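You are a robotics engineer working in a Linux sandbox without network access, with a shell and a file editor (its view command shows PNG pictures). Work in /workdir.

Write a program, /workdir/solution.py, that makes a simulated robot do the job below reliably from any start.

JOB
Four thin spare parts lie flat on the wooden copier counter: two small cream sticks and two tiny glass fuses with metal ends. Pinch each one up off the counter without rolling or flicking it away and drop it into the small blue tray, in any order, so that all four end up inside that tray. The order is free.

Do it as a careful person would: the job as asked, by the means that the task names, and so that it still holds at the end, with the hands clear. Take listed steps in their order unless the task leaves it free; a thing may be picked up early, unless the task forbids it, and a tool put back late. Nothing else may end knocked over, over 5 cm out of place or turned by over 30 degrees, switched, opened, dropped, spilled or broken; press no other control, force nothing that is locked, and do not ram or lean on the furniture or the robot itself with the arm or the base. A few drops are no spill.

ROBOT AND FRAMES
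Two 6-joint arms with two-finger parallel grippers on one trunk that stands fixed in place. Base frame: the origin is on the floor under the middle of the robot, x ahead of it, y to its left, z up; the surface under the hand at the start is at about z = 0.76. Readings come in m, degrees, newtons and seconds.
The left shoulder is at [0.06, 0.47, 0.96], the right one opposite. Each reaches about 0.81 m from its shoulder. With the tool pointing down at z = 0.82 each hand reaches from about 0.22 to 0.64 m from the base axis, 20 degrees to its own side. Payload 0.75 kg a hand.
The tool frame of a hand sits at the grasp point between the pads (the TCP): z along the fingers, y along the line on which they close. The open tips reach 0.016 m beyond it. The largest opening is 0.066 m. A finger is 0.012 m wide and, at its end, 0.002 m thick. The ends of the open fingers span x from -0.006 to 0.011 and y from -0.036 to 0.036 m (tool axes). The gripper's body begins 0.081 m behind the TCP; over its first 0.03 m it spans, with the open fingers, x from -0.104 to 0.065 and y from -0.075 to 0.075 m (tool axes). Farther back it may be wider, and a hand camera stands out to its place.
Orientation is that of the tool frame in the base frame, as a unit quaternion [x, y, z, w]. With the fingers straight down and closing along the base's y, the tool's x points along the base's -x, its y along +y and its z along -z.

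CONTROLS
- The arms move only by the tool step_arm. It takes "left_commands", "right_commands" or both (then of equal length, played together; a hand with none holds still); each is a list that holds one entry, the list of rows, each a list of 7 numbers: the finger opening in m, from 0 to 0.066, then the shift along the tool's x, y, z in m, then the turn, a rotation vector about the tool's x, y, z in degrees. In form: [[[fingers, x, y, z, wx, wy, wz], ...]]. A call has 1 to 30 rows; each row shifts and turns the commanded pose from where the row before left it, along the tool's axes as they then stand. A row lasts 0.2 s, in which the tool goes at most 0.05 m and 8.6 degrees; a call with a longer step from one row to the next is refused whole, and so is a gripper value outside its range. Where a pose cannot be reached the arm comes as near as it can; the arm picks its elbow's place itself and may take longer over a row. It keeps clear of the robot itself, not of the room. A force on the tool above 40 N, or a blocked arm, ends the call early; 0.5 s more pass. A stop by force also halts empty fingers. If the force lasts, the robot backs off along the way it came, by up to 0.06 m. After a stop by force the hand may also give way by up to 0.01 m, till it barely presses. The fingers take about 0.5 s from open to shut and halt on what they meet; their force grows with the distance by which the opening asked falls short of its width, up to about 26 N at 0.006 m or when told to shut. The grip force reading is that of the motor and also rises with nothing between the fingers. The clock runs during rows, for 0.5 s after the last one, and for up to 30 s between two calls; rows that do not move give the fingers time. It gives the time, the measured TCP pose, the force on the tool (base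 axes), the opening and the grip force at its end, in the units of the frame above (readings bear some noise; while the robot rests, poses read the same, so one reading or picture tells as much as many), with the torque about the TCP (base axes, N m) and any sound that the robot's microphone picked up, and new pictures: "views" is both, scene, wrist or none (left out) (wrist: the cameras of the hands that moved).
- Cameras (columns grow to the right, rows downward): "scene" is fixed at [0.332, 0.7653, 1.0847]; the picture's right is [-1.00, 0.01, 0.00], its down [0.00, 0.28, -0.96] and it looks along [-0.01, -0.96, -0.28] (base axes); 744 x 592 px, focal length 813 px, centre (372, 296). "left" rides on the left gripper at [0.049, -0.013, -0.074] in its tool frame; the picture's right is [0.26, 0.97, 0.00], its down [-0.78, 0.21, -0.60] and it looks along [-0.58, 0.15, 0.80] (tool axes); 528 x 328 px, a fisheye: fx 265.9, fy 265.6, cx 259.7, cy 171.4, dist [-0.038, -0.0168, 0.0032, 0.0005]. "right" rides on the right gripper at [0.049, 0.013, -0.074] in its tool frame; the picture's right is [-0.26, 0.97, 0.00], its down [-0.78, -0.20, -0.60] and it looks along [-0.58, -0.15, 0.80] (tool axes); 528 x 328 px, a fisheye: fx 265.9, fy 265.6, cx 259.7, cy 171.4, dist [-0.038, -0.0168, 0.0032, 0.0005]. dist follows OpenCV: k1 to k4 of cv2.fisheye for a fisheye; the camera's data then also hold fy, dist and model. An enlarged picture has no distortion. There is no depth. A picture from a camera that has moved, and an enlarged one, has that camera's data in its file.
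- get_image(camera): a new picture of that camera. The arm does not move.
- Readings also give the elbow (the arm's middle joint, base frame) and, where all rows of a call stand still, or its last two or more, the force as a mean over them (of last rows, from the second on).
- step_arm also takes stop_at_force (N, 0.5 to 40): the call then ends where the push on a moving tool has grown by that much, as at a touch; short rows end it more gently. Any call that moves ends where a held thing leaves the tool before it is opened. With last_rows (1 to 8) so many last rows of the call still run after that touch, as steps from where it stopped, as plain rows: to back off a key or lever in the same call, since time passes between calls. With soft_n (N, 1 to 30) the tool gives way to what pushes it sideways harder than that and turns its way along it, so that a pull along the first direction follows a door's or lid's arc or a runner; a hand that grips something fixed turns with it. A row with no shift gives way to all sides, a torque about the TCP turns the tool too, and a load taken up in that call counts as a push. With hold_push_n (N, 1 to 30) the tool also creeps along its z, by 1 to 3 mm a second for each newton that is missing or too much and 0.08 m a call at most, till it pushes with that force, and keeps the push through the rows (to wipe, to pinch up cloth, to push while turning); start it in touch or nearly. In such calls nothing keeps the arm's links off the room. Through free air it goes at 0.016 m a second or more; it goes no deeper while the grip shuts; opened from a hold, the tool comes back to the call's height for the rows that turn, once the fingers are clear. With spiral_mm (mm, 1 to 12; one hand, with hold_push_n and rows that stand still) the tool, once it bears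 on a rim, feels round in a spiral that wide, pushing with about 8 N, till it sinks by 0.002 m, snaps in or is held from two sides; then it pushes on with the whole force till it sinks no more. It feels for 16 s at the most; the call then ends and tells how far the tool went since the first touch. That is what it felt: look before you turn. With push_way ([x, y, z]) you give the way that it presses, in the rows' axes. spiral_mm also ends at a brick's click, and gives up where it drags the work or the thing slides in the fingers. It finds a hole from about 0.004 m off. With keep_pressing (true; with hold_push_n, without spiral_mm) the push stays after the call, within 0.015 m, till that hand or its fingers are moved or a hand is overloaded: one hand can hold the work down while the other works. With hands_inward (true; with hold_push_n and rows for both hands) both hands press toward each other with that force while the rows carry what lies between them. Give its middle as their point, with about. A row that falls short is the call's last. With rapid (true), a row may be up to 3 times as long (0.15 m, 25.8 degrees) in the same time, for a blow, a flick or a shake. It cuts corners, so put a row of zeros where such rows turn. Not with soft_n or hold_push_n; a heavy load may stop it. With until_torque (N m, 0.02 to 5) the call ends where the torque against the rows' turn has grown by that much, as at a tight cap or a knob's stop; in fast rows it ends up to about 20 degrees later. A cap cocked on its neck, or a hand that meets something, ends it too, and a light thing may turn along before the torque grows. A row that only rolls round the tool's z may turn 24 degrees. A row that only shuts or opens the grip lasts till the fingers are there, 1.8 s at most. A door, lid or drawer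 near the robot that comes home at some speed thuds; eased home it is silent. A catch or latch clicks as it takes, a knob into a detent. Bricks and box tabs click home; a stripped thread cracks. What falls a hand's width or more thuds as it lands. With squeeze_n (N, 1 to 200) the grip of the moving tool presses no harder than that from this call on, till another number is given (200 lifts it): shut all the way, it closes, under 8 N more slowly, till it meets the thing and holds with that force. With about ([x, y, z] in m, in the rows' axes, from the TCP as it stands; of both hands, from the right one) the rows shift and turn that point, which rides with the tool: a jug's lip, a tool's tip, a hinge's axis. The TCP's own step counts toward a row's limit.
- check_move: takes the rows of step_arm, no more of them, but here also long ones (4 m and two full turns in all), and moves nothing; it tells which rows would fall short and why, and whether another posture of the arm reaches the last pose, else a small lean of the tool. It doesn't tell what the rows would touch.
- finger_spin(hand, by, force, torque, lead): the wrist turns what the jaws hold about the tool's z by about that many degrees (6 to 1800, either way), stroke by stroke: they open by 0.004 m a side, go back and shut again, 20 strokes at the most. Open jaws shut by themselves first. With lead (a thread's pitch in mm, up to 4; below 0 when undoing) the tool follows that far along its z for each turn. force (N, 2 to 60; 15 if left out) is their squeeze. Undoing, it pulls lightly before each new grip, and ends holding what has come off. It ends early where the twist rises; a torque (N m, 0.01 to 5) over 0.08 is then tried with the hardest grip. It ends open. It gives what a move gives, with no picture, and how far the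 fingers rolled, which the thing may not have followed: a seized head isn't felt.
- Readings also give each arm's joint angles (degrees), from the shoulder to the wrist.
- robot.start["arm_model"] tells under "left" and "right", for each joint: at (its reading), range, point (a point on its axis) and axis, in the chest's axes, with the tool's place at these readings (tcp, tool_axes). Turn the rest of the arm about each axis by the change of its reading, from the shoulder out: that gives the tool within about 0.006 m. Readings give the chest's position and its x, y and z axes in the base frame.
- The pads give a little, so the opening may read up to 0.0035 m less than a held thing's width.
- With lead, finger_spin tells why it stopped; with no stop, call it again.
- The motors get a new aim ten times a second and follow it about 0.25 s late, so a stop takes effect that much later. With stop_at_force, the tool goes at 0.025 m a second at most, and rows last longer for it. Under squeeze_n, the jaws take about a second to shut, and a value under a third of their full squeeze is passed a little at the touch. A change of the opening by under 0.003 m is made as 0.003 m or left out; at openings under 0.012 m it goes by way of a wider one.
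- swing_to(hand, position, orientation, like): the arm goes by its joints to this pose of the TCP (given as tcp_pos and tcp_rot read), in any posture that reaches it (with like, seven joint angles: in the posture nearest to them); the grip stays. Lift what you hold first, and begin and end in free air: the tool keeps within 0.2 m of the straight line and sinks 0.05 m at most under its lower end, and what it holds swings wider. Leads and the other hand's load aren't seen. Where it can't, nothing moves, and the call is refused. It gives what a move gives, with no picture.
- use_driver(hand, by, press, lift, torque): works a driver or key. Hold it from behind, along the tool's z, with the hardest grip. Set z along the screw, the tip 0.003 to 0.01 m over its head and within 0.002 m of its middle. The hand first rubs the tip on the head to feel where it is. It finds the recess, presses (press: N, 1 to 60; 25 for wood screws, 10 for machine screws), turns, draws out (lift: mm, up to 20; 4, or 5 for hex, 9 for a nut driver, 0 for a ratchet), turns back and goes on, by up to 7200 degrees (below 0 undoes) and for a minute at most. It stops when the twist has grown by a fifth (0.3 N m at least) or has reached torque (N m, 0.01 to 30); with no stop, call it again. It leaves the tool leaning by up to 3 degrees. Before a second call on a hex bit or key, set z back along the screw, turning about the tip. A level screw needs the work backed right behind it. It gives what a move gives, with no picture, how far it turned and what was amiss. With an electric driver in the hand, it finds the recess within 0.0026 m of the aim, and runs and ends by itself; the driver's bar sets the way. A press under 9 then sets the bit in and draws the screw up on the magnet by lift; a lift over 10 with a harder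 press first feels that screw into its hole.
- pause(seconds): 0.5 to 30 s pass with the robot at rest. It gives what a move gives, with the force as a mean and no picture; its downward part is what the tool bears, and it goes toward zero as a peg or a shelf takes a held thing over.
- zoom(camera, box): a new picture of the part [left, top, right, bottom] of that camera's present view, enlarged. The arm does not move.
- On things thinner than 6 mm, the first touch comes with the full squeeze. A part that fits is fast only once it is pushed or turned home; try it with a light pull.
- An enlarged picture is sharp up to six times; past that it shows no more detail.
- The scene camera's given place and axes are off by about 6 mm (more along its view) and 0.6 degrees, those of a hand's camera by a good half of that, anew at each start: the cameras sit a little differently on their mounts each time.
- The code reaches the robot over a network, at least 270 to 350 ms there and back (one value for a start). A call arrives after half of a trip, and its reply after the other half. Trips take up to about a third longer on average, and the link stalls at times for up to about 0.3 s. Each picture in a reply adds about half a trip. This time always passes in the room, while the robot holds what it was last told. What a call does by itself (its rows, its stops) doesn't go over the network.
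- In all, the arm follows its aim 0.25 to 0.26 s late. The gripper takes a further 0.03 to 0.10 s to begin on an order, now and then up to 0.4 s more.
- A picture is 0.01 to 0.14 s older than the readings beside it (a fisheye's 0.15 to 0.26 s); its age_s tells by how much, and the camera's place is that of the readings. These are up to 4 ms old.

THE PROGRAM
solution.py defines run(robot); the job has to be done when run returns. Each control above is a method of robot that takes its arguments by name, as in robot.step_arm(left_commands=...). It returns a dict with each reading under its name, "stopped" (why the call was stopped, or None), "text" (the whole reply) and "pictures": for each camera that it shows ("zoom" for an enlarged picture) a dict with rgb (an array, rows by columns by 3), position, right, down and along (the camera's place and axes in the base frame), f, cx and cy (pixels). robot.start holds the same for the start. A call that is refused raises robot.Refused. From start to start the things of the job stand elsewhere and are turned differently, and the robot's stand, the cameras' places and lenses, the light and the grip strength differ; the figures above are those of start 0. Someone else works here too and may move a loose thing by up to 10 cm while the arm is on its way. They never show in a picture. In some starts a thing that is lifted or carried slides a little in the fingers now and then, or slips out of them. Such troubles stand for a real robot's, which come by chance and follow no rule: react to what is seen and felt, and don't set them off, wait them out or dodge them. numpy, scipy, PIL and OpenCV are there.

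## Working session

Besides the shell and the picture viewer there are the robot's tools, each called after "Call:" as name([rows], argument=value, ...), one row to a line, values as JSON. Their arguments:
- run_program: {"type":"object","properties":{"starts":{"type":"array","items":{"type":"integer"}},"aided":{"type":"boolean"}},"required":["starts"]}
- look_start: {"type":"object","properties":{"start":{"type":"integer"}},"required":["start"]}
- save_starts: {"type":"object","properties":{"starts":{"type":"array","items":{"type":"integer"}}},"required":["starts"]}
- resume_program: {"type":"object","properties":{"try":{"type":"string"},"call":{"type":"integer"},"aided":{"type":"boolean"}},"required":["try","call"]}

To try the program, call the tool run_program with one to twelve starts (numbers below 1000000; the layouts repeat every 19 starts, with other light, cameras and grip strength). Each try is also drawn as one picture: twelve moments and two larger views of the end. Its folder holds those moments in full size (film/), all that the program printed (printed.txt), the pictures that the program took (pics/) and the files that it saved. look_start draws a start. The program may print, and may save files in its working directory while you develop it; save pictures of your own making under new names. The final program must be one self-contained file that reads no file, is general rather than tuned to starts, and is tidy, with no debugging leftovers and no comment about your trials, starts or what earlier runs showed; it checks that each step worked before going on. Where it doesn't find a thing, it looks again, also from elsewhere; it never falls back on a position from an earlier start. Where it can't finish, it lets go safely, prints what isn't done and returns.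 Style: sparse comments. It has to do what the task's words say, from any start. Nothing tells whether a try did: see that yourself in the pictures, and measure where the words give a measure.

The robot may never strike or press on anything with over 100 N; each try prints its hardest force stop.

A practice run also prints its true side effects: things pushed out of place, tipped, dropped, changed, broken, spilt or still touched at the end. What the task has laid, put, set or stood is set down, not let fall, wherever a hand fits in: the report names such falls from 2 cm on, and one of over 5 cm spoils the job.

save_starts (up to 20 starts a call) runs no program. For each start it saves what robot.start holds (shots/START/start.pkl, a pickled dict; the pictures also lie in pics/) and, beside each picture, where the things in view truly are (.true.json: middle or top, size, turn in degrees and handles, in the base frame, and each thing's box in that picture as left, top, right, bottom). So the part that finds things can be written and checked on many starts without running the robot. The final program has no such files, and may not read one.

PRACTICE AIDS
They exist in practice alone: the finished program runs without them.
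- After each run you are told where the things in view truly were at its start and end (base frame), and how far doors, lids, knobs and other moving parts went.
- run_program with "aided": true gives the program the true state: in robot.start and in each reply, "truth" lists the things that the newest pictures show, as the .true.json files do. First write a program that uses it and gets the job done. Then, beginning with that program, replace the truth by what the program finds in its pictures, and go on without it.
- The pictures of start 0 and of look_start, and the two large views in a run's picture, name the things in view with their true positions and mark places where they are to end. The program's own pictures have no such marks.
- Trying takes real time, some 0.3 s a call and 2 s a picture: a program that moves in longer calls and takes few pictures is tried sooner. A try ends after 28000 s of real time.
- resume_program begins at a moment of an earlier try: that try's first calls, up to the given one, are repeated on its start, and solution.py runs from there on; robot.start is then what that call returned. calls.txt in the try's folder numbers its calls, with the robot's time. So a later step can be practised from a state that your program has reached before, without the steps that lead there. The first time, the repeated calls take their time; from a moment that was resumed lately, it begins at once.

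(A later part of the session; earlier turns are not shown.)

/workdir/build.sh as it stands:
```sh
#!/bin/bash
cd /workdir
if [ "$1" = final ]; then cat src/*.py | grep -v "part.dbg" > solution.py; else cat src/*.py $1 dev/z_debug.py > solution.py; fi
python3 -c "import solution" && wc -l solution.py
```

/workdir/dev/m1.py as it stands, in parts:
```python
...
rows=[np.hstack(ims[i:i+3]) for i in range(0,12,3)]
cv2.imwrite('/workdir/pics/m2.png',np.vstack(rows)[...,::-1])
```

Call:
run_program(starts=[101,202,303,404,505,606,707,808,909,1010,1111,1212])

```text
start 101: the program ran to its end; ended at 248 s after 139 calls; force stops 0; side effects: none; picture: runs/016_start101/film.png
truly, at the start (base frame, m): bridge saddle middle [0.483, -0.007, 0.762], turned -172.0 degrees; label dish top [0.343, -0.048, 0.764], turned -60.0 degrees; bridge saddle middle [0.507, -0.142, 0.762], turned 52.0 degrees; glass fuse middle [0.303, 0.178, 0.763], turned -30.0 degrees; glass fuse middle [0.396, -0.209, 0.763], turned -19.0 degrees; label dish middle [0.343, -0.048, 0.77], turned -60.0 degrees; rubber stamp middle [0.48, -0.37, 0.799], turned -90.0 degrees; card in a pouch middle [0.4, 0.3, 0.761], turned -87.0 degrees; index card middle [0.38, -0.48, 0.761], turned -90.0 degrees; comb punch lever middle [0.729, 0.02, 1.026], turned to -0.0 degrees (shut 0.0, open 60.0); card in a pouch middle [0.4, 0.47, 0.761], turned -90.0 degrees
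truly, at the end (base frame, m): bridge saddle middle [0.363, -0.078, 0.766], turned 150.0 degrees; label dish top [0.343, -0.048, 0.764], turned -60.0 degrees; bridge saddle middle [0.35, -0.061, 0.766], turned 126.0 degrees; glass fuse middle [0.33, -0.031, 0.767], turned -55.0 degrees; glass fuse middle [0.333, -0.054, 0.767], turned -63.0 degrees; card in a pouch middle [0.4, 0.3, 0.761], turned -87.0 degrees; rubber stamp middle [0.48, -0.37, 0.799], turned -90.0 degrees; index card middle [0.38, -0.48, 0.761], turned -90.0 degrees; card in a pouch middle [0.4, 0.47, 0.761], turned -90.0 degrees; label dish middle [0.343, -0.048, 0.77], turned -60.0 degrees; pouch press lid middle [0.656, 0.39, 0.855], turned to -0.0 degrees (shut 0.0, open 85.0); pouch press middle [0.659, 0.39, 0.81], turned -90.0 degrees; pupil tray middle [0.7, -0.41, 0.78], turned -90.0 degrees
truly, parts that move: comb punch lever turns from 0 (shut) to 60 (open) degrees: -0 at the start, -0 to -0 on the way, -0 at the end; pouch press power switch turns from 0 (shut) to 46 (open) degrees: -0 at the start, -0 to -0 on the way, -0 at the end; pouch press lid turns from 0 (shut) to 85 (open) degrees: -0 at the start, -0 to -0 on the way, -0 at the end
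All parts are in the tray.

start 202: the program ran to its end; ended at 243 s after 138 calls; force stops 0; side effects: none; picture: runs/016_start202/film.png
truly, at the start (base frame, m): bridge saddle middle [0.431, 0.209, 0.762], turned 90.0 degrees; label dish top [0.477, 0.034, 0.764], turned -120.0 degrees; bridge saddle middle [0.612, -0.123, 0.762], turned -60.0 degrees; glass fuse middle [0.561, 0.147, 0.763], turned 96.0 degrees; glass fuse middle [0.589, -0.238, 0.763], turned 35.0 degrees; label dish middle [0.477, 0.034, 0.77], turned -120.0 degrees; card in a pouch middle [0.5, 0.35, 0.761], turned -87.0 degrees; rubber stamp middle [0.58, -0.32, 0.799], turned -90.0 degrees; index card middle [0.48, -0.43, 0.761], turned -90.0 degrees; card in a pouch middle [0.5, 0.52, 0.761], turned -90.0 degrees; comb punch lever middle [0.829, 0.07, 1.026], turned to -0.0 degrees (shut 0.0, open 60.0)
truly, at the end (base frame, m): bridge saddle middle [0.476, 0.03, 0.766], turned 135.0 degrees; label dish top [0.477, 0.034, 0.764], turned -120.0 degrees; bridge saddle middle [0.477, 0.011, 0.766], turned -31.0 degrees; glass fuse middle [0.476, 0.062, 0.767], turned 65.0 degrees; glass fuse middle [0.487, 0.073, 0.767], turned 71.0 degrees; card in a pouch middle [0.5, 0.35, 0.761], turned -87.0 degrees; index card middle [0.48, -0.43, 0.761], turned -90.0 degrees; rubber stamp middle [0.58, -0.32, 0.799], turned -90.0 degrees; card in a pouch middle [0.5, 0.52, 0.761], turned -90.0 degrees; label dish middle [0.477, 0.034, 0.77], turned -120.0 degrees
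truly, parts that move: comb punch lever turns from 0 (shut) to 60 (open) degrees: -0 at the start, -0 to -0 on the way, -0 at the end; pouch press power switch turns from 0 (shut) to 46 (open) degrees: -0 at the start, -0 to -0 on the way, -0 at the end; pouch press lid turns from 0 (shut) to 85 (open) degrees: -0 at the start, -0 to -0 on the way, -0 at the end
All parts are in the tray.

start 303: the program ran to its end; ended at 305 s after 163 calls; force stops 0; side effects: none; picture: runs/016_start303/film.png
truly, at the start (base frame, m): bridge saddle middle [0.472, 0.128, 0.762], turned -158.0 degrees; label dish top [0.415, 0.017, 0.764], turned -20.0 degrees; bridge saddle middle [0.503, -0.234, 0.762], turned 92.0 degrees; glass fuse middle [0.352, 0.195, 0.763], turned 119.0 degrees; glass fuse middle [0.346, -0.144, 0.763], turned 17.0 degrees; rubber stamp middle [0.48, -0.32, 0.799], turned -90.0 degrees; label dish middle [0.415, 0.017, 0.77], turned -20.0 degrees; index card middle [0.38, -0.43, 0.761], turned -90.0 degrees; card in a pouch middle [0.4, 0.35, 0.761], turned -87.0 degrees
truly, at the end (base frame, m): bridge saddle middle [0.393, 0.026, 0.766], turned -159.0 degrees; label dish top [0.415, 0.017, 0.764], turned -20.0 degrees; bridge saddle middle [0.424, 0.005, 0.766], turned 151.0 degrees; glass fuse middle [0.443, -0.005, 0.767], turned 124.0 degrees; glass fuse middle [0.404, 0.034, 0.767], turned 19.0 degrees; card in a pouch middle [0.4, 0.35, 0.761], turned -87.0 degrees; rubber stamp middle [0.48, -0.32, 0.799], turned -90.0 degrees; index card middle [0.38, -0.43, 0.761], turned -90.0 degrees; card in a pouch middle [0.4, 0.52, 0.761], turned -90.0 degrees; pouch press power switch middle [0.525, 0.5, 0.787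], turned to -0.0 degrees (shut 0.0, open 46.0); pouch press lid middle [0.656, 0.44, 0.855], turned to -0.0 degrees (shut 0.0, open 85.0); pouch press middle [0.659, 0.44, 0.81], turned -90.0 degrees; label dish middle [0.415, 0.017, 0.77], turned -20.0 degrees; copier copy button middle [0.377, 0.73, 1.004], slid to -0.0 (shut 0.0, open 0.003); pupil tray middle [0.7, -0.36, 0.78], turned -90.0 degrees
truly, parts that move: pouch press power switch turns from 0 (shut) to 46 (open) degrees: -0 at the start, -0 to -0 on the way, -0 at the end; pouch press lid turns from 0 (shut) to 85 (open) degrees: -0 at the start, -0 to -0 on the way, -0 at the end; copier copy button slides from 0 (shut) to 3 (open) mm: -0 at the start, -0 to -0 on the way, -0 at the end; comb punch lever turns from 0 (shut) to 60 (open) degrees: -0 at the start, -0 to -0 on the way, -0 at the end
Setback: the part isn't where it was seen
Setback: the part isn't where it was seen
All parts are in the tray.

start 404: the program ran to its end; ended at 268 s after 148 calls; force stops 0; side effects: none; picture: runs/016_start404/film.png
truly, at the start (base frame, m): bridge saddle middle [0.335, 0.248, 0.762], turned 140.0 degrees; label dish top [0.363, -0.015, 0.764], turned -172.0 degrees; bridge saddle middle [0.31, -0.206, 0.762], turned -33.0 degrees; glass fuse middle [0.471, 0.181, 0.763], turned 97.0 degrees; glass fuse middle [0.382, -0.175, 0.763], turned -71.0 degrees; label dish middle [0.363, -0.015, 0.77], turned -172.0 degrees; card in a pouch middle [0.4, 0.35, 0.761], turned -87.0 degrees; comb punch lever middle [0.729, 0.07, 1.026], turned to -0.0 degrees (shut 0.0, open 60.0); rubber stamp middle [0.48, -0.32, 0.799], turned -90.0 degrees
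truly, at the end (base frame, m): bridge saddle middle [0.361, -0.003, 0.766], turned 138.0 degrees; label dish top [0.363, -0.015, 0.764], turned -172.0 degrees; bridge saddle middle [0.363, -0.027, 0.766], turned -61.0 degrees; glass fuse middle [0.335, -0.006, 0.767], turned 7.0 degrees; glass fuse middle [0.399, -0.009, 0.767], turned 6.0 degrees; card in a pouch middle [0.4, 0.35, 0.761], turned -87.0 degrees; rubber stamp middle [0.48, -0.32, 0.799], turned -90.0 degrees; index card middle [0.38, -0.43, 0.761], turned -90.0 degrees; card in a pouch middle [0.4, 0.52, 0.761], turned -90.0 degrees; pouch press lid middle [0.656, 0.44, 0.855], turned to -0.0 degrees (shut 0.0, open 85.0); label dish middle [0.363, -0.015, 0.77], turned -172.0 degrees; pouch press middle [0.659, 0.44, 0.81], turned -90.0 degrees; pupil tray middle [0.7, -0.36, 0.78], turned -90.0 degrees
truly, parts that move: comb punch lever turns from 0 (shut) to 60 (open) degrees: -0 at the start, -0 to -0 on the way, -0 at the end; pouch press lid turns from 0 (shut) to 85 (open) degrees: -0 at the start, -0 to -0 on the way, -0 at the end
Setback: the part isn't where it was seen
All parts are in the tray.

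start 505: the program ran to its end; ended at 247 s after 133 calls; force stops 0; side effects: none; picture: runs/016_start505/film.png
truly, at the start (base frame, m): bridge saddle middle [0.339, -0.016, 0.762], turned -163.0 degrees; label dish top [0.459, -0.068, 0.764], turned -79.0 degrees; bridge saddle middle [0.314, -0.287, 0.762], turned 36.0 degrees; glass fuse middle [0.351, 0.04, 0.763], turned 148.0 degrees; glass fuse middle [0.309, -0.188, 0.763], turned -162.0 degrees; rubber stamp middle [0.48, -0.37, 0.799], turned -90.0 degrees; index card middle [0.38, -0.48, 0.761], turned -90.0 degrees; label dish middle [0.459, -0.068, 0.77], turned -79.0 degrees; card in a pouch middle [0.4, 0.3, 0.761], turned -87.0 degrees; comb punch lever middle [0.729, 0.02, 1.026], turned to -0.0 degrees (shut 0.0, open 60.0); pupil tray middle [0.7, -0.41, 0.78], turned -90.0 degrees; comb punch middle [0.68, 0.02, 0.81], turned -90.0 degrees
truly, at the end (base frame, m): bridge saddle middle [0.461, -0.078, 0.766], turned -162.0 degrees; label dish top [0.459, -0.068, 0.764], turned -79.0 degrees; bridge saddle middle [0.463, -0.044, 0.766], turned 49.0 degrees; glass fuse middle [0.48, -0.076, 0.767], turned 158.0 degrees; glass fuse middle [0.449, -0.072, 0.767], turned -164.0 degrees; card in a pouch middle [0.4, 0.3, 0.761], turned -87.0 degrees; rubber stamp middle [0.48, -0.37, 0.799], turned -90.0 degrees; card in a pouch middle [0.4, 0.47, 0.761], turned -90.0 degrees; index card middle [0.38, -0.48, 0.761], turned -90.0 degrees; pouch press power switch middle [0.525, 0.45, 0.787], turned to -0.0 degrees (shut 0.0, open 46.0); copier copy button middle [0.377, 0.68, 1.004], slid to -0.0 (shut 0.0, open 0.003); pouch press lid middle [0.656, 0.39, 0.855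], turned to -0.0 degrees (shut 0.0, open 85.0); label dish middle [0.459, -0.068, 0.77], turned -79.0 degrees; pouch press middle [0.659, 0.39, 0.81], turned -90.0 degrees; pupil tray middle [0.7, -0.41, 0.78], turned -90.0 degrees
truly, parts that move: comb punch lever turns from 0 (shut) to 60 (open) degrees: -0 at the start, -0 to -0 on the way, -0 at the end; pouch press power switch turns from 0 (shut) to 46 (open) degrees: -0 at the start, -0 to -0 on the way, -0 at the end; pouch press lid turns from 0 (shut) to 85 (open) degrees: -0 at the start, -0 to -0 on the way, -0 at the end; copier copy button slides from 0 (shut) to 3 (open) mm: -0 at the start, -0 to -0 on the way, -0 at the end
All parts are in the tray.

start 606: the program ran to its end; ended at 353 s after 200 calls; force stops 0; side effects: none; picture: runs/016_start606/film.png
truly, at the start (base frame, m): bridge saddle middle [0.568, 0.234, 0.762], turned 60.0 degrees; label dish top [0.461, 0.004, 0.764], turned -84.0 degrees; bridge saddle middle [0.34, -0.127, 0.762], turned 8.0 degrees; glass fuse middle [0.404, 0.163, 0.763], turned -112.0 degrees; glass fuse middle [0.497, -0.173, 0.763], turned 126.0 degrees; rubber stamp middle [0.53, -0.27, 0.799], turned -90.0 degrees; label dish middle [0.461, 0.004, 0.77], turned -84.0 degrees; index card middle [0.43, -0.38, 0.761], turned -90.0 degrees; card in a pouch middle [0.45, 0.4, 0.761], turned -87.0 degrees
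truly, at the end (base frame, m): bridge saddle middle [0.461, 0.012, 0.766], turned 49.0 degrees; label dish top [0.461, 0.004, 0.764], turned -84.0 degrees; bridge saddle middle [0.464, -0.019, 0.766], turned -143.0 degrees; glass fuse middle [0.485, -0.021, 0.767], turned 170.0 degrees; glass fuse middle [0.472, 0.029, 0.767], turned -113.0 degrees; index card middle [0.43, -0.38, 0.761], turned -90.0 degrees; card in a pouch middle [0.45, 0.4, 0.761], turned -87.0 degrees; rubber stamp middle [0.53, -0.27, 0.799], turned -90.0 degrees; card in a pouch middle [0.45, 0.57, 0.761], turned -90.0 degrees; label dish middle [0.461, 0.004, 0.77], turned -84.0 degrees; pouch press lid middle [0.706, 0.49, 0.855], turned to -0.0 degrees (shut 0.0, open 85.0)
truly, parts that move: pouch press power switch turns from 0 (shut) to 46 (open) degrees: -0 at the start, -0 to -0 on the way, -0 at the end; pouch press lid turns from 0 (shut) to 85 (open) degrees: -0 at the start, -0 to -0 on the way, -0 at the end; comb punch lever turns from 0 (shut) to 60 (open) degrees: -0 at the start, -0 to -0 on the way, -0 at the end
Setback: the part isn't where it was seen
Setback: the right arm was stopped: stopped in row 6 (right hand): the held thing left the tool; the commanded pose is now the measured one
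All parts are in the tray.

start 707: the program ran to its end; ended at 240 s after 130 calls; force stops 0; side effects: none; picture: runs/016_start707/film.png
truly, at the start (base frame, m): bridge saddle middle [0.308, -0.017, 0.762], turned 55.0 degrees; label dish top [0.459, -0.009, 0.764], turned 113.0 degrees; bridge saddle middle [0.323, -0.121, 0.762], turned -59.0 degrees; glass fuse middle [0.445, 0.179, 0.763], turned -17.0 degrees; glass fuse middle [0.394, -0.383, 0.763], turned 150.0 degrees; rubber stamp middle [0.48, -0.37, 0.799], turned -90.0 degrees; label dish middle [0.459, -0.009, 0.77], turned 113.0 degrees; index card middle [0.38, -0.48, 0.761], turned -90.0 degrees; card in a pouch middle [0.4, 0.3, 0.761], turned -87.0 degrees
truly, at the end (base frame, m): bridge saddle middle [0.463, 0.016, 0.766], turned 23.0 degrees; label dish top [0.459, -0.009, 0.764], turned 113.0 degrees; bridge saddle middle [0.458, -0.035, 0.766], turned -61.0 degrees; glass fuse middle [0.436, 0.007, 0.767], turned -124.0 degrees; glass fuse middle [0.488, -0.015, 0.767], turned 12.0 degrees; card in a pouch middle [0.4, 0.3, 0.761], turned -87.0 degrees; rubber stamp middle [0.48, -0.37, 0.799], turned -90.0 degrees; index card middle [0.38, -0.48, 0.761], turned -90.0 degrees; card in a pouch middle [0.4, 0.47, 0.761], turned -90.0 degrees; pouch press lid middle [0.656, 0.39, 0.855], turned to -0.0 degrees (shut 0.0, open 85.0); pouch press middle [0.659, 0.39, 0.81], turned -90.0 degrees; label dish middle [0.459, -0.009, 0.77], turned 113.0 degrees; pupil tray middle [0.7, -0.41, 0.78], turned -90.0 degrees
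truly, parts that move: pouch press lid turns from 0 (shut) to 85 (open) degrees: -0 at the start, -0 to -0 on the way, -0 at the end; comb punch lever turns from 0 (shut) to 60 (open) degrees: -0 at the start, -0 to -0 on the way, -0 at the end; pouch press power switch turns from 0 (shut) to 46 (open) degrees: -0 at the start, -0 to -0 on the way, -0 at the end
All parts are in the tray.

start 808: the program ran to its end; ended at 303 s after 160 calls; force stops 0; side effects: none; picture: runs/016_start808/film.png
truly, at the start (base frame, m): bridge saddle middle [0.352, 0.123, 0.762], turned -104.0 degrees; label dish top [0.414, -0.023, 0.764], turned -96.0 degrees; bridge saddle middle [0.567, -0.048, 0.762], turned 147.0 degrees; glass fuse middle [0.41, 0.104, 0.763], turned 40.0 degrees; glass fuse middle [0.561, -0.096, 0.763], turned 42.0 degrees; card in a pouch middle [0.45, 0.35, 0.761], turned -87.0 degrees; label dish middle [0.414, -0.023, 0.77], turned -96.0 degrees; rubber stamp middle [0.53, -0.32, 0.799], turned -90.0 degrees; comb punch lever middle [0.779, 0.07, 1.026], turned to -0.0 degrees (shut 0.0, open 60.0); index card middle [0.43, -0.43, 0.761], turned -90.0 degrees; card in a pouch middle [0.45, 0.52, 0.761], turned -90.0 degrees; pouch press lid middle [0.706, 0.44, 0.855], turned to -0.0 degrees (shut 0.0, open 85.0)
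truly, at the end (base frame, m): bridge saddle middle [0.405, 0.004, 0.766], turned -88.0 degrees; label dish top [0.414, -0.023, 0.764], turned -96.0 degrees; bridge saddle middle [0.417, -0.028, 0.766], turned 147.0 degrees; glass fuse middle [0.421, -0.059, 0.767], turned -76.0 degrees; glass fuse middle [0.387, -0.033, 0.767], turned -8.0 degrees; card in a pouch middle [0.45, 0.35, 0.761], turned -87.0 degrees; index card middle [0.43, -0.43, 0.761], turned -90.0 degrees; rubber stamp middle [0.53, -0.32, 0.799], turned -90.0 degrees; card in a pouch middle [0.45, 0.52, 0.761], turned -90.0 degrees; label dish middle [0.414, -0.023, 0.77], turned -96.0 degrees; copier copy button middle [0.427, 0.73, 1.004], slid to -0.0 (shut 0.0, open 0.003); pouch press lid middle [0.706, 0.44, 0.855], turned to -0.0 degrees (shut 0.0, open 85.0); pouch press middle [0.709, 0.44, 0.81], turned -90.0 degrees
truly, parts that move: comb punch lever turns from 0 (shut) to 60 (open) degrees: -0 at the start, -0 to -0 on the way, -0 at the end; pouch press lid turns from 0 (shut) to 85 (open) degrees: -0 at the start, -0 to -0 on the way, -0 at the end; copier copy button slides from 0 (shut) to 3 (open) mm: -0 at the start, -0 to -0 on the way, -0 at the end
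Setback: the part isn't where it was seen
All parts are in the tray.

start 909: the program ran to its end; ended at 265 s after 143 calls; force stops 0; side effects: none; picture: runs/016_start909/film.png
truly, at the start (base frame, m): bridge saddle middle [0.325, 0.153, 0.762], turned -7.0 degrees; label dish top [0.344, 0.009, 0.764], turned -164.0 degrees; bridge saddle middle [0.477, -0.142, 0.762], turned 83.0 degrees; glass fuse middle [0.471, 0.256, 0.763], turned 164.0 degrees; glass fuse middle [0.544, -0.14, 0.763], turned -109.0 degrees; label dish middle [0.344, 0.009, 0.77], turned -164.0 degrees; card in a pouch middle [0.4, 0.4, 0.761], turned -87.0 degrees; rubber stamp middle [0.48, -0.27, 0.799], turned -90.0 degrees; comb punch lever middle [0.729, 0.12, 1.026], turned to -0.0 degrees (shut 0.0, open 60.0)
truly, at the end (base frame, m): bridge saddle middle [0.342, 0.022, 0.766], turned 97.0 degrees; label dish top [0.344, 0.009, 0.764], turned -164.0 degrees; bridge saddle middle [0.379, 0.031, 0.766], turned 44.0 degrees; glass fuse middle [0.323, -0.007, 0.767], turned -166.0 degrees; glass fuse middle [0.358, 0.004, 0.767], turned -77.0 degrees; index card middle [0.38, -0.38, 0.761], turned -90.0 degrees; card in a pouch middle [0.4, 0.4, 0.761], turned -87.0 degrees; rubber stamp middle [0.48, -0.27, 0.799], turned -90.0 degrees; card in a pouch middle [0.4, 0.57, 0.761], turned -90.0 degrees; pouch press power switch middle [0.525, 0.55, 0.787], turned to -0.0 degrees (shut 0.0, open 46.0); pouch press lid middle [0.656, 0.49, 0.855], turned to -0.0 degrees (shut 0.0, open 85.0); label dish middle [0.344, 0.009, 0.77], turned -164.0 degrees; pouch press middle [0.659, 0.49, 0.81], turned -90.0 degrees; pupil tray middle [0.7, -0.31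, 0.78], turned -90.0 degrees
truly, parts that move: comb punch lever turns from 0 (shut) to 60 (open) degrees: -0 at the start, -0 to -0 on the way, -0 at the end; pouch press power switch turns from 0 (shut) to 46 (open) degrees: -0 at the start, -0 to -0 on the way, -0 at the end; pouch press lid turns from 0 (shut) to 85 (open) degrees: -0 at the start, -0 to -0 on the way, -0 at the end
Setback: the part isn't where it was seen
All parts are in the tray.

start 1010: the program ran to its end; ended at 243 s after 134 calls; force stops 0; side effects: none; picture: runs/016_start1010/film.png
truly, at the start (base frame, m): bridge saddle middle [0.401, 0.302, 0.762], turned 160.0 degrees; label dish top [0.408, 0.088, 0.764], turned -119.0 degrees; bridge saddle middle [0.492, -0.131, 0.762], turned -137.0 degrees; glass fuse middle [0.451, 0.276, 0.763], turned -16.0 degrees; glass fuse middle [0.452, -0.049, 0.763], turned 128.0 degrees; label dish middle [0.408, 0.088, 0.77], turned -119.0 degrees; rubber stamp middle [0.48, -0.27, 0.799], turned -90.0 degrees; card in a pouch middle [0.4, 0.4, 0.761], turned -87.0 degrees; comb punch lever middle [0.729, 0.12, 1.026], turned to -0.0 degrees (shut 0.0, open 60.0); index card middle [0.38, -0.38, 0.761], turned -90.0 degrees; pouch press lid middle [0.656, 0.49, 0.855], turned to -0.0 degrees (shut 0.0, open 85.0); pouch press power switch middle [0.525, 0.55, 0.787], turned to -0.0 degrees (shut 0.0, open 46.0); card in a pouch middle [0.4, 0.57, 0.761], turned -90.0 degrees; pouch press middle [0.659, 0.49, 0.81], turned -90.0 degrees; comb punch middle [0.68, 0.12, 0.81], turned -90.0 degrees
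truly, at the end (base frame, m): bridge saddle middle [0.394, 0.083, 0.766], turned -155.0 degrees; label dish top [0.408, 0.088, 0.764], turned -119.0 degrees; bridge saddle middle [0.421, 0.082, 0.766], turned -136.0 degrees; glass fuse middle [0.43, 0.105, 0.767], turned -103.0 degrees; glass fuse middle [0.409, 0.116, 0.767], turned 96.0 degrees; index card middle [0.38, -0.38, 0.761], turned -90.0 degrees; card in a pouch middle [0.4, 0.4, 0.761], turned -87.0 degrees; rubber stamp middle [0.48, -0.27, 0.799], turned -90.0 degrees; label dish middle [0.408, 0.088, 0.77], turned -119.0 degrees; card in a pouch middle [0.4, 0.57, 0.761], turned -90.0 degrees; pouch press power switch middle [0.525, 0.55, 0.787], turned to -0.0 degrees (shut 0.0, open 46.0); pouch press lid middle [0.656, 0.49, 0.855], turned to -0.0 degrees (shut 0.0, open 85.0); pouch press middle [0.659, 0.49, 0.81], turned -90.0 degrees; pupil tray middle [0.7, -0.31, 0.78], turned -90.0 degrees
truly, parts that move: comb punch lever turns from 0 (shut) to 60 (open) degrees: -0 at the start, -0 to -0 on the way, -0 at the end; pouch press lid turns from 0 (shut) to 85 (open) degrees: -0 at the start, -0 to -0 on the way, -0 at the end; pouch press power switch turns from 0 (shut) to 46 (open) degrees: -0 at the start, -0 to -0 on the way, -0 at the end; copier copy button slides from 0 (shut) to 3 (open) mm: -0 at the start, -0 to -0 on the way, -0 at the end
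All parts are in the tray.

start 1111: the program ran to its end; ended at 243 s after 138 calls; force stops 0; side effects: none; picture: runs/016_start1111/film.png
truly, at the start (base frame, m): bridge saddle middle [0.479, 0.119, 0.762], turned -167.0 degrees; label dish top [0.523, -0.022, 0.764], turned -130.0 degrees; bridge saddle middle [0.491, -0.146, 0.762], turned -77.0 degrees; glass fuse middle [0.574, 0.198, 0.763], turned 20.0 degrees; glass fuse middle [0.523, -0.267, 0.763], turned -162.0 degrees; label dish middle [0.523, -0.022, 0.77], turned -130.0 degrees; card in a pouch middle [0.5, 0.35, 0.761], turned -87.0 degrees; rubber stamp middle [0.58, -0.32, 0.799], turned -90.0 degrees; index card middle [0.48, -0.43, 0.761], turned -90.0 degrees
truly, at the end (base frame, m): bridge saddle middle [0.517, -0.01, 0.766], turned -133.0 degrees; label dish top [0.523, -0.022, 0.764], turned -130.0 degrees; bridge saddle middle [0.515, -0.048, 0.766], turned -48.0 degrees; glass fuse middle [0.53, 0.013, 0.767], turned -131.0 degrees; glass fuse middle [0.498, -0.033, 0.767], turned -71.0 degrees; card in a pouch middle [0.5, 0.35, 0.761], turned -87.0 degrees; index card middle [0.48, -0.43, 0.761], turned -90.0 degrees; rubber stamp middle [0.58, -0.32, 0.799], turned -90.0 degrees; card in a pouch middle [0.5, 0.52, 0.761], turned -90.0 degrees; pouch press power switch middle [0.625, 0.5, 0.787], turned to -0.0 degrees (shut 0.0, open 46.0); copier copy button middle [0.477, 0.73, 1.004], slid to -0.0 (shut 0.0, open 0.003); label dish middle [0.523, -0.022, 0.77], turned -130.0 degrees
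truly, parts that move: pouch press power switch turns from 0 (shut) to 46 (open) degrees: -0 at the start, -0 to -0 on the way, -0 at the end; copier copy button slides from 0 (shut) to 3 (open) mm: -0 at the start, -0 to -0 on the way, -0 at the end; comb punch lever turns from 0 (shut) to 60 (open) degrees: -0 at the start, -0 to -0 on the way, -0 at the end; pouch press lid turns from 0 (shut) to 85 (open) degrees: -0 at the start, -0 to -0 on the way, -0 at the end
All parts are in the tray.

start 1212: the program ran to its end; ended at 232 s after 133 calls; force stops 0; side effects: none; picture: runs/016_start1212/film.png
truly, at the start (base frame, m): bridge saddle middle [0.485, 0.165, 0.762], turned -164.0 degrees; label dish top [0.464, -0.107, 0.764], turned 89.0 degrees; bridge saddle middle [0.34, -0.107, 0.762], turned 135.0 degrees; glass fuse middle [0.416, 0.168, 0.763], turned 143.0 degrees; glass fuse middle [0.356, -0.21, 0.763], turned 162.0 degrees; label dish middle [0.464, -0.107, 0.77], turned 89.0 degrees; card in a pouch middle [0.4, 0.3, 0.761], turned -87.0 degrees; rubber stamp middle [0.48, -0.37, 0.799], turned -90.0 degrees
truly, at the end (base frame, m): bridge saddle middle [0.465, -0.083, 0.766], turned 178.0 degrees; label dish top [0.463, -0.106, 0.764], turned 89.0 degrees; bridge saddle middle [0.451, -0.129, 0.766], turned 136.0 degrees; glass fuse middle [0.485, -0.083, 0.767], turned 7.0 degrees; glass fuse middle [0.472, -0.131, 0.767], turned 163.0 degrees; card in a pouch middle [0.4, 0.3, 0.761], turned -87.0 degrees; rubber stamp middle [0.48, -0.37, 0.799], turned -90.0 degrees; card in a pouch middle [0.4, 0.47, 0.761], turned -90.0 degrees; index card middle [0.38, -0.48, 0.761], turned -90.0 degrees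; copier copy button middle [0.377, 0.68, 1.004], slid to -0.0 (shut 0.0, open 0.003); label dish middle [0.463, -0.106, 0.77], turned 89.0 degrees; pouch press lid middle [0.656, 0.39, 0.855], turned to -0.0 degrees (shut 0.0, open 85.0); pouch press middle [0.659, 0.39, 0.81], turned -90.0 degrees; pupil tray middle [0.7, -0.41, 0.78], turned -90.0 degrees
truly, parts that move: copier copy button slides from 0 (shut) to 3 (open) mm: -0 at the start, -0 to -0 on the way, -0 at the end; pouch press lid turns from 0 (shut) to 85 (open) degrees: -0 at the start, -0 to -0 on the way, -0 at the end; comb punch lever turns from 0 (shut) to 60 (open) degrees: -0 at the start, -0 to -0 on the way, -0 at the end; pouch press power switch turns from 0 (shut) to 46 (open) degrees: -0 at the start, -0 to -0 on the way, -0 at the end
All parts are in the tray.
```

```bash
cd /workdir; ls runs/016_start606; python3 - <<'E'
import numpy as np
R={101:((343,-48,-60),[(363,-78,150,766),(350,-61,126,766),(330,-31,-55,767),(333,-54,-63,767)]),
202:((477,34,-120),[(476,30,135,766),(477,11,-31,766),(476,62,65,767),(487,73,71,767)]),
303:((415,17,-20),[(393,26,-159,766),(424,5,151,766),(443,-5,124,767),(404,34,19,767)]),
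404:((363,-15,-172),[(361,-3,138,766),(363,-27,-61,766),(335,-6,7,767),(399,-9,6,767)]),
505:((459,-68,-79),[(461,-78,-162,766),(463,-44,49,766),(480,-76,158,767),(449,-72,-164,767)]),
606:((461,4,-84),[(461,12,49,766),(464,-19,-143,766),(485,-21,170,767),(472,29,-113,767)]),
707:((459,-9,113),[(463,16,23,766),(458,-35,-61,766),(436,7,-124,767),(488,-15,12,767)]),
808:((414,-23,-96),[(405,4,-88,766),(417,-28,147,766),(421,-59,-76,767),(387,-33,-8,767)]),
909:((344,9,-164),[(342,22,97,766),(379,31,44,766),(323,-7,-166,767),(358,4,-77,767)]),
1010:((408,88,-119),[(394,83,-155,766),(421,82,-136,766),(430,105,-103,767),(409,116,96,767)]),
1111:((523,-22,-130),[(517,-10,-133,766),(515,-48,-48,766),(530,13,-131,767),(498,-33,-71,767)]),
1212:((463,-106,89),[(465,-83,178,766),(451,-129,136,766),(485,-83,7,767),(472,-131,163,767)])}
for s,(t,P) in R.items():
    a=np.radians(t[2]); M=np.array([[np.cos(a),-np.sin(a)],[np.sin(a),np.cos(a)]])
    loc=(np.array(P)[:,:2]-t[:2])@M
    print(s,'least distance of a middle from the inner wall, mm:',round((np.array([57,42])-abs(loc)).min()))
E
grep -n -i -B3 -A6 "left the tool\|stopped" runs/016_start606/calls.txt | cut -c1-200 | head -40
```

```text
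calls.txt
film
film.png
pics
printed.txt
solution.py
101 least distance of a middle from the inner wall, mm: 21
202 least distance of a middle from the inner wall, mm: 18
303 least distance of a middle from the inner wall, mm: 23
404 least distance of a middle from the inner wall, mm: 21
505 least distance of a middle from the inner wall, mm: 23
606 least distance of a middle from the inner wall, mm: 21
707 least distance of a middle from the inner wall, mm: 18
808 least distance of a middle from the inner wall, mm: 16
909 least distance of a middle from the inner wall, mm: 17
1010 least distance of a middle from the inner wall, mm: 28
1111 least distance of a middle from the inner wall, mm: 25
1212 least distance of a middle from the inner wall, mm: 20
```

View /workdir/runs/016_start606/film.png

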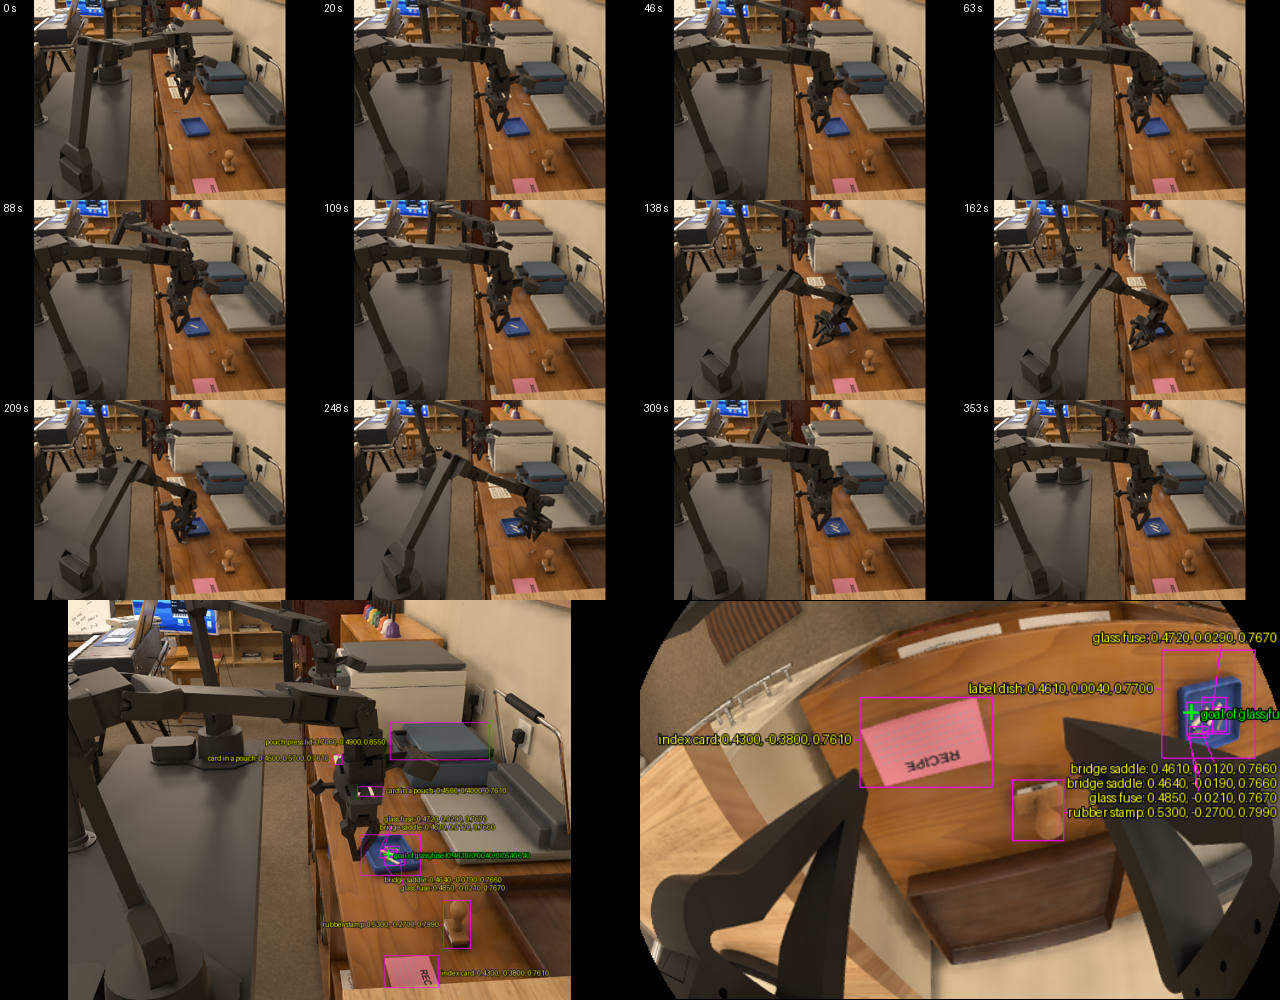

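```bash
cd /workdir; head -5 runs/016_start606/calls.txt | cut -c1-200; grep -n "squeeze" runs/016_start606/calls.txt | cut -c1-200; ls runs/016_start606/pics | tr '\n' ' '; echo; cat runs/016_start606/printed.txt; md5sum solution.py runs/016_start606/solution.py
```

```text
1 2.3 s step_arm
2 4.6 s step_arm
3 4.9 s get_image
4 8.9 s step_arm
5 9.2 s zoom
000_left.json 000_left.png 000_right.json 000_right.png 000_scene.json 000_scene.png 003_scene.json 003_scene.png 005_zoom.json 005_zoom.png 006_zoom.json 006_zoom.png 009_zoom.json 009_zoom.png 012_zoom.json 012_zoom.png 016_zoom.json 016_zoom.png 017_zoom.json 017_zoom.png 020_zoom.json 020_zoom.png 023_zoom.json 023_zoom.png 027_zoom.json 027_zoom.png 031_zoom.json 031_zoom.png 033_zoom.json 033_zoom.png 044_zoom.json 044_zoom.png 051_zoom.json 051_zoom.png 060_zoom.json 060_zoom.png 061_zoom.json 061_zoom.png 063_zoom.json 063_zoom.png 068_zoom.json 068_zoom.png 072_zoom.json 072_zoom.png 075_zoom.json 075_zoom.png 079_zoom.json 079_zoom.png 083_zoom.json 083_zoom.png 085_zoom.json 085_zoom.png 094_zoom.json 094_zoom.png 098_zoom.json 098_zoom.png 117_zoom.json 117_zoom.png 127_zoom.json 127_zoom.png 129_zoom.json 129_zoom.png 132_zoom.json 132_zoom.png 134_zoom.json 134_zoom.png 138_zoom.json 138_zoom.png 140_zoom.json 140_zoom.png 151_zoom.json 151_zoom.png 157_zoom.json 157_zoom.png 165_zoom.json 165_zoom.png 167_zoom.json 167_zoom.png 172_zoom.json 172_zoom.png 174_zoom.json 174_zoom.png 182_zoom.json 182_zoom.png 188_zoom.json 188_zoom.png 196_zoom.json 196_zoom.png 199_zoom.json 199_zoom.png 204_zoom.json 204_zoom.png 206_zoom.json 206_zoom.png 217_zoom.json 217_zoom.png 226_zoom.json 226_zoom.png 234_zoom.json 234_zoom.png 235_zoom.json 235_zoom.png 
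Setback: the part isn't where it was seen
Setback: the right arm was stopped: stopped in row 6 (right hand): the held thing left the tool; the commanded pose is now the measured one
All parts are in the tray.
1b3513bebd41b47bf6887242fb3e2aed  solution.py
1b3513bebd41b47bf6887242fb3e2aed  runs/016_start606/solution.py
```

```bash
cd /workdir; python3 - <<'E'
import cv2,glob,numpy as np
def sheet(fs,out,n=8):
    ims=[]
    for f in fs:
        im=cv2.imread(f); s=200/max(im.shape[:2]); im=cv2.resize(im,None,fx=s,fy=s,interpolation=cv2.INTER_AREA)
        c=np.zeros((200,200,3),np.uint8); c[:im.shape[0],:im.shape[1]]=im[:200,:200]
        cv2.putText(c,f.split('/')[-3][9:]+':'+f.split('/')[-1][:3],(3,14),0,0.5,(0,255,0),1); ims.append(c)
    ims+=[np.zeros((200,200,3),np.uint8)]*(-len(ims)%n)
    cv2.imwrite(out,np.vstack([np.hstack(ims[i:i+n]) for i in range(0,len(ims),n)]))
sheet(sorted(glob.glob('runs/016_start606/pics/*_zoom.png'))[8:],'pics/m2.png')
E
```

```text
(no output)
```

View /workdir/pics/m2.png

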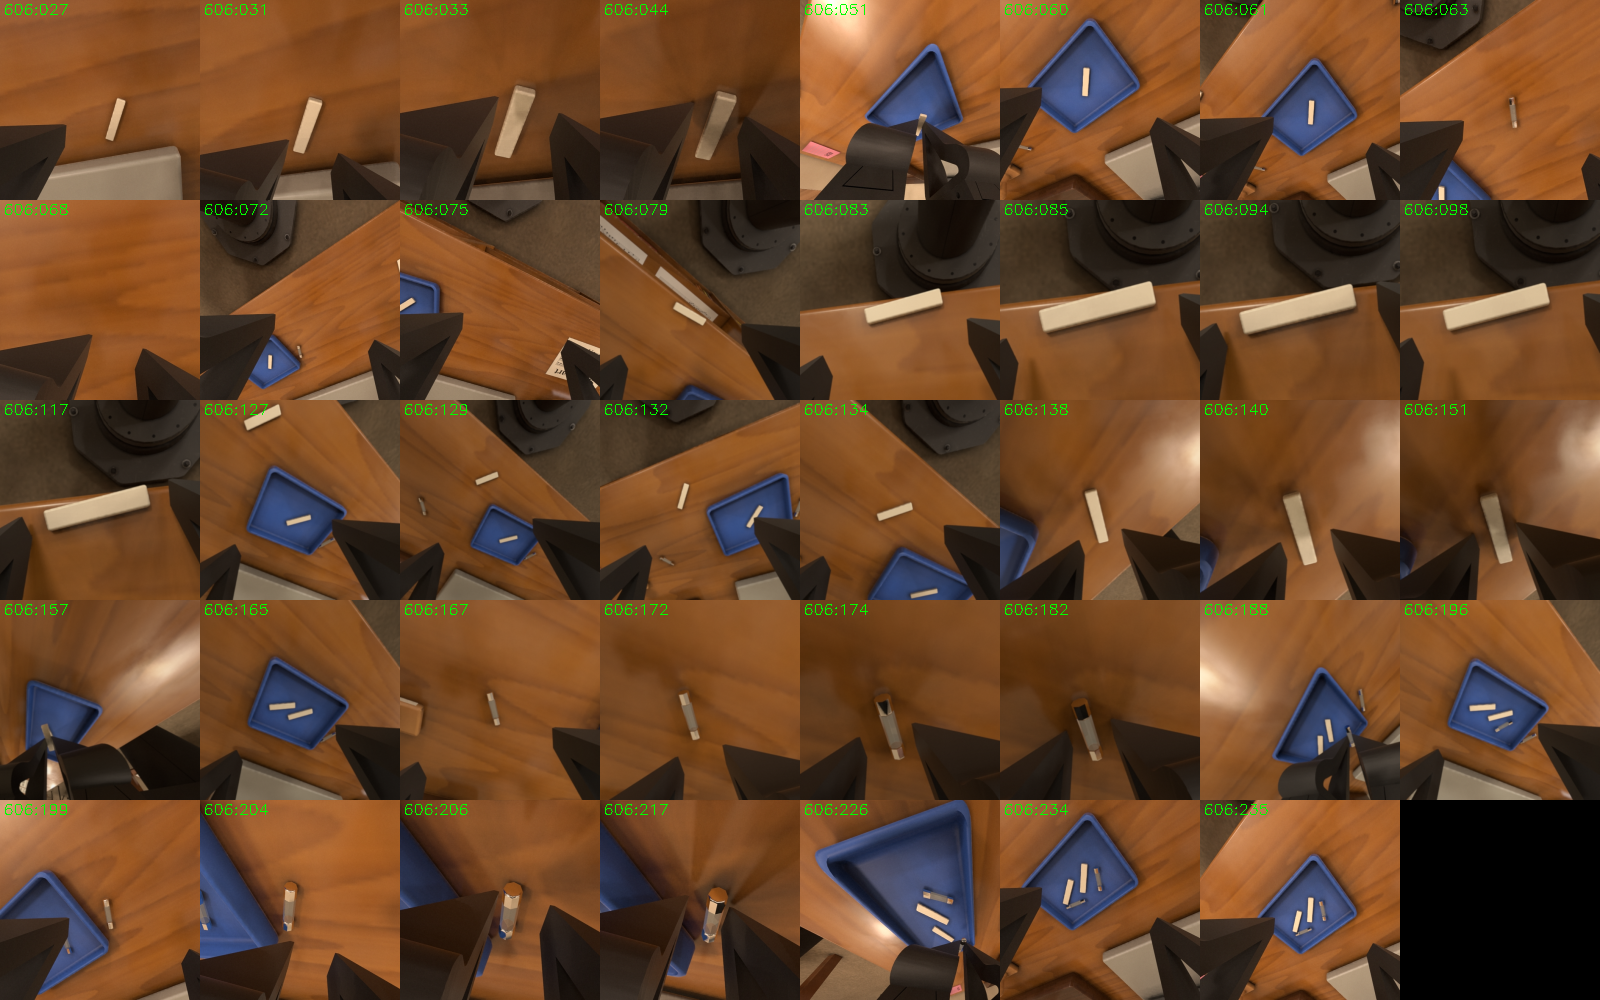

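```bash
cd /workdir; python3 dev/summ.py 008 009 010 011 012 013 | grep -A7 -E "start(17|36)" | cut -c1-260; grep -n -B12 -A3 "STOPPED" runs/013_start20/log.txt | cut -c1-240; sed -n 95,112p runs/016_start606/calls.txt | tr '\n' ';'; ./build.sh
```

```text
== 008_start17
 |in0 z5 |S |in0 z9 |S |touch -1.8 n5 miss[0. -1.1 2.4] Fz12.1 |w0.0056 |in1 z20 |touch 0.2 n5 miss[0.4 0.6 2.4] Fz12.6 |w0.0053 |in2 z26 |touch -0.3 n6 miss[0.6 -0.2 2.5] Fz8.8 |w0.007 |in3 z38 |touch 1.5 n6 miss[0.8 0.9 2.4] Fz18.3 |w0.0073 |in4 z44
== 009_start20
 |in0 z1 |S |in0 z5 |S
  18 r stick[465.4 -156.8] m0.42 | yaw120 lean-0 roll0 off[0. 0. 0.] w8 open22 cost0.4 |!! carry the part isn't where it was seen z9
  28 r stick[383.2 -175.1] m0.36 | yaw-55 lean-0 roll0 off[0. 0. 0.] w8 open22 cost0.6 |touch 0.7 n6 miss[0.5 0.9 2.4] Fz12.2 |w0.007 |in1 z17
  57 l stick[574.9 126.5] m0.47 | yaw312 lean30 roll0 off[3. 0. 2.5] w40 open54 cost5.2 |touch -1.6 n5 miss[1.4 -1.1 2.5] Fz5.6 |w0.0395 |in2 z25
  89 r fuse[457.7 -296.2] m0.47 | yaw21 lean5 roll0 off[1. 0. 0.4] w6 open20 cost0.1 |touch -0.9 n5 miss[-0.7 -0. 2.1] Fz18.3 |w0.0056 |in3 z31
60-[ 30 t67]       move r [ 461.2 -155.5   -2.2] R[119.3   0.    0. ] miss [ 0.5 -0.1  2.5] D0.510 F [-7.6 -5.6  7.2] w22.4 g0.0
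61-[ 31 t68]       move r [ 461.3 -155.5   -2.2] R[119.3   0.    0. ] miss [0.8 0.1 2.5] D0.510 F [-0.2 -0.8 13.2] w22.9 g2.5
62-[ 32 t69]    touch_down -> 0.0003
63-[ 33 t69]       zoom 11 sight/line_up/carry/_carry/attempt
64-[ 33 t69]    find_parts -> (stick[ 461.3 -155.6] y-61 m0.61 [41.5   8.12  0.49  0.57 -0.4  -1.03  0.    0.14 39.    0.56  0.04  7.8 ])
65-[ 33 t69]    line_up -> stick[ 461.3 -155.8] y-61 m0.61 [41.5   8.12  0.49  0.57 -0.4  -1.03  0.    0.14 39.    0.56  0.04  7.8 ]
66-[ 33 t69] >> grip (., right, pinch yaw120 lean-0 roll0 skew0 off[0. 0. 0.] w8 open22 cost0.4)
67-[ 34 t74]       grip 0.0 -> 0.0074 10.2 [0.4597, -0.1507, 0.7781] [-0.5, -1.0, 8.1]
68-[ 35 t76]       move r [ 462.1 -155.1   30. ] R[119.3   0.1  -0.2] miss [-3.9 -2.4 -3.7] D0.512 F [ 3.6  2.  -7. ] w7.4 g10.2
69-[ 36 t77]       move r [ 462.1 -155.1   45. ] R[119.3   0.1  -0.2] miss [-0.2 -0.2 -0.8] D0.514 F [ 0.4 -1.3 -7.4] w7.4 g10.1
70-[ 36 t77] >> put (., right, pinch yaw120 lean-0 roll0 skew0 off[0. 0. 0.] w8 open22 cost0.4, arr, .)
71-[ 37 t78]       move r [ 461.9 -155.2   80. ] R[118.9   0.   -0.4] miss [-1.3 -0.8 -0.7] D0.518 F [-0.4  0.  -7.6] w7.4 g10.7
72:[ 38 t81] STOPPED t: 81.1
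73-left_tcp_pos: [0.3337, 0.3308, 0.9961]
74-left_tcp_rot: [-0.03, 0.999, 0.008, -0.005]
75-left_force: [1.8, -1.5, 0.5]
95 157.7 s zoom;96 162.4 s step_arm;97 164.3 s step_arm;98 165.5 s step_arm;99 168.8 s step_arm;100 170.5 s step_arm;101 172.4 s step_arm;102 174.0 s step_arm;103 174.4 s zoom;104 179.3 s step_arm;105 179.6 s zoom;106 185.4 s step_arm;107 185.8 s zoom;108 191.8 s step_arm;109 192.1 s zoom;110 198.2 s step_arm;111 200.0 s step_arm;112 200.3 s zoom;1151 solution.py
```

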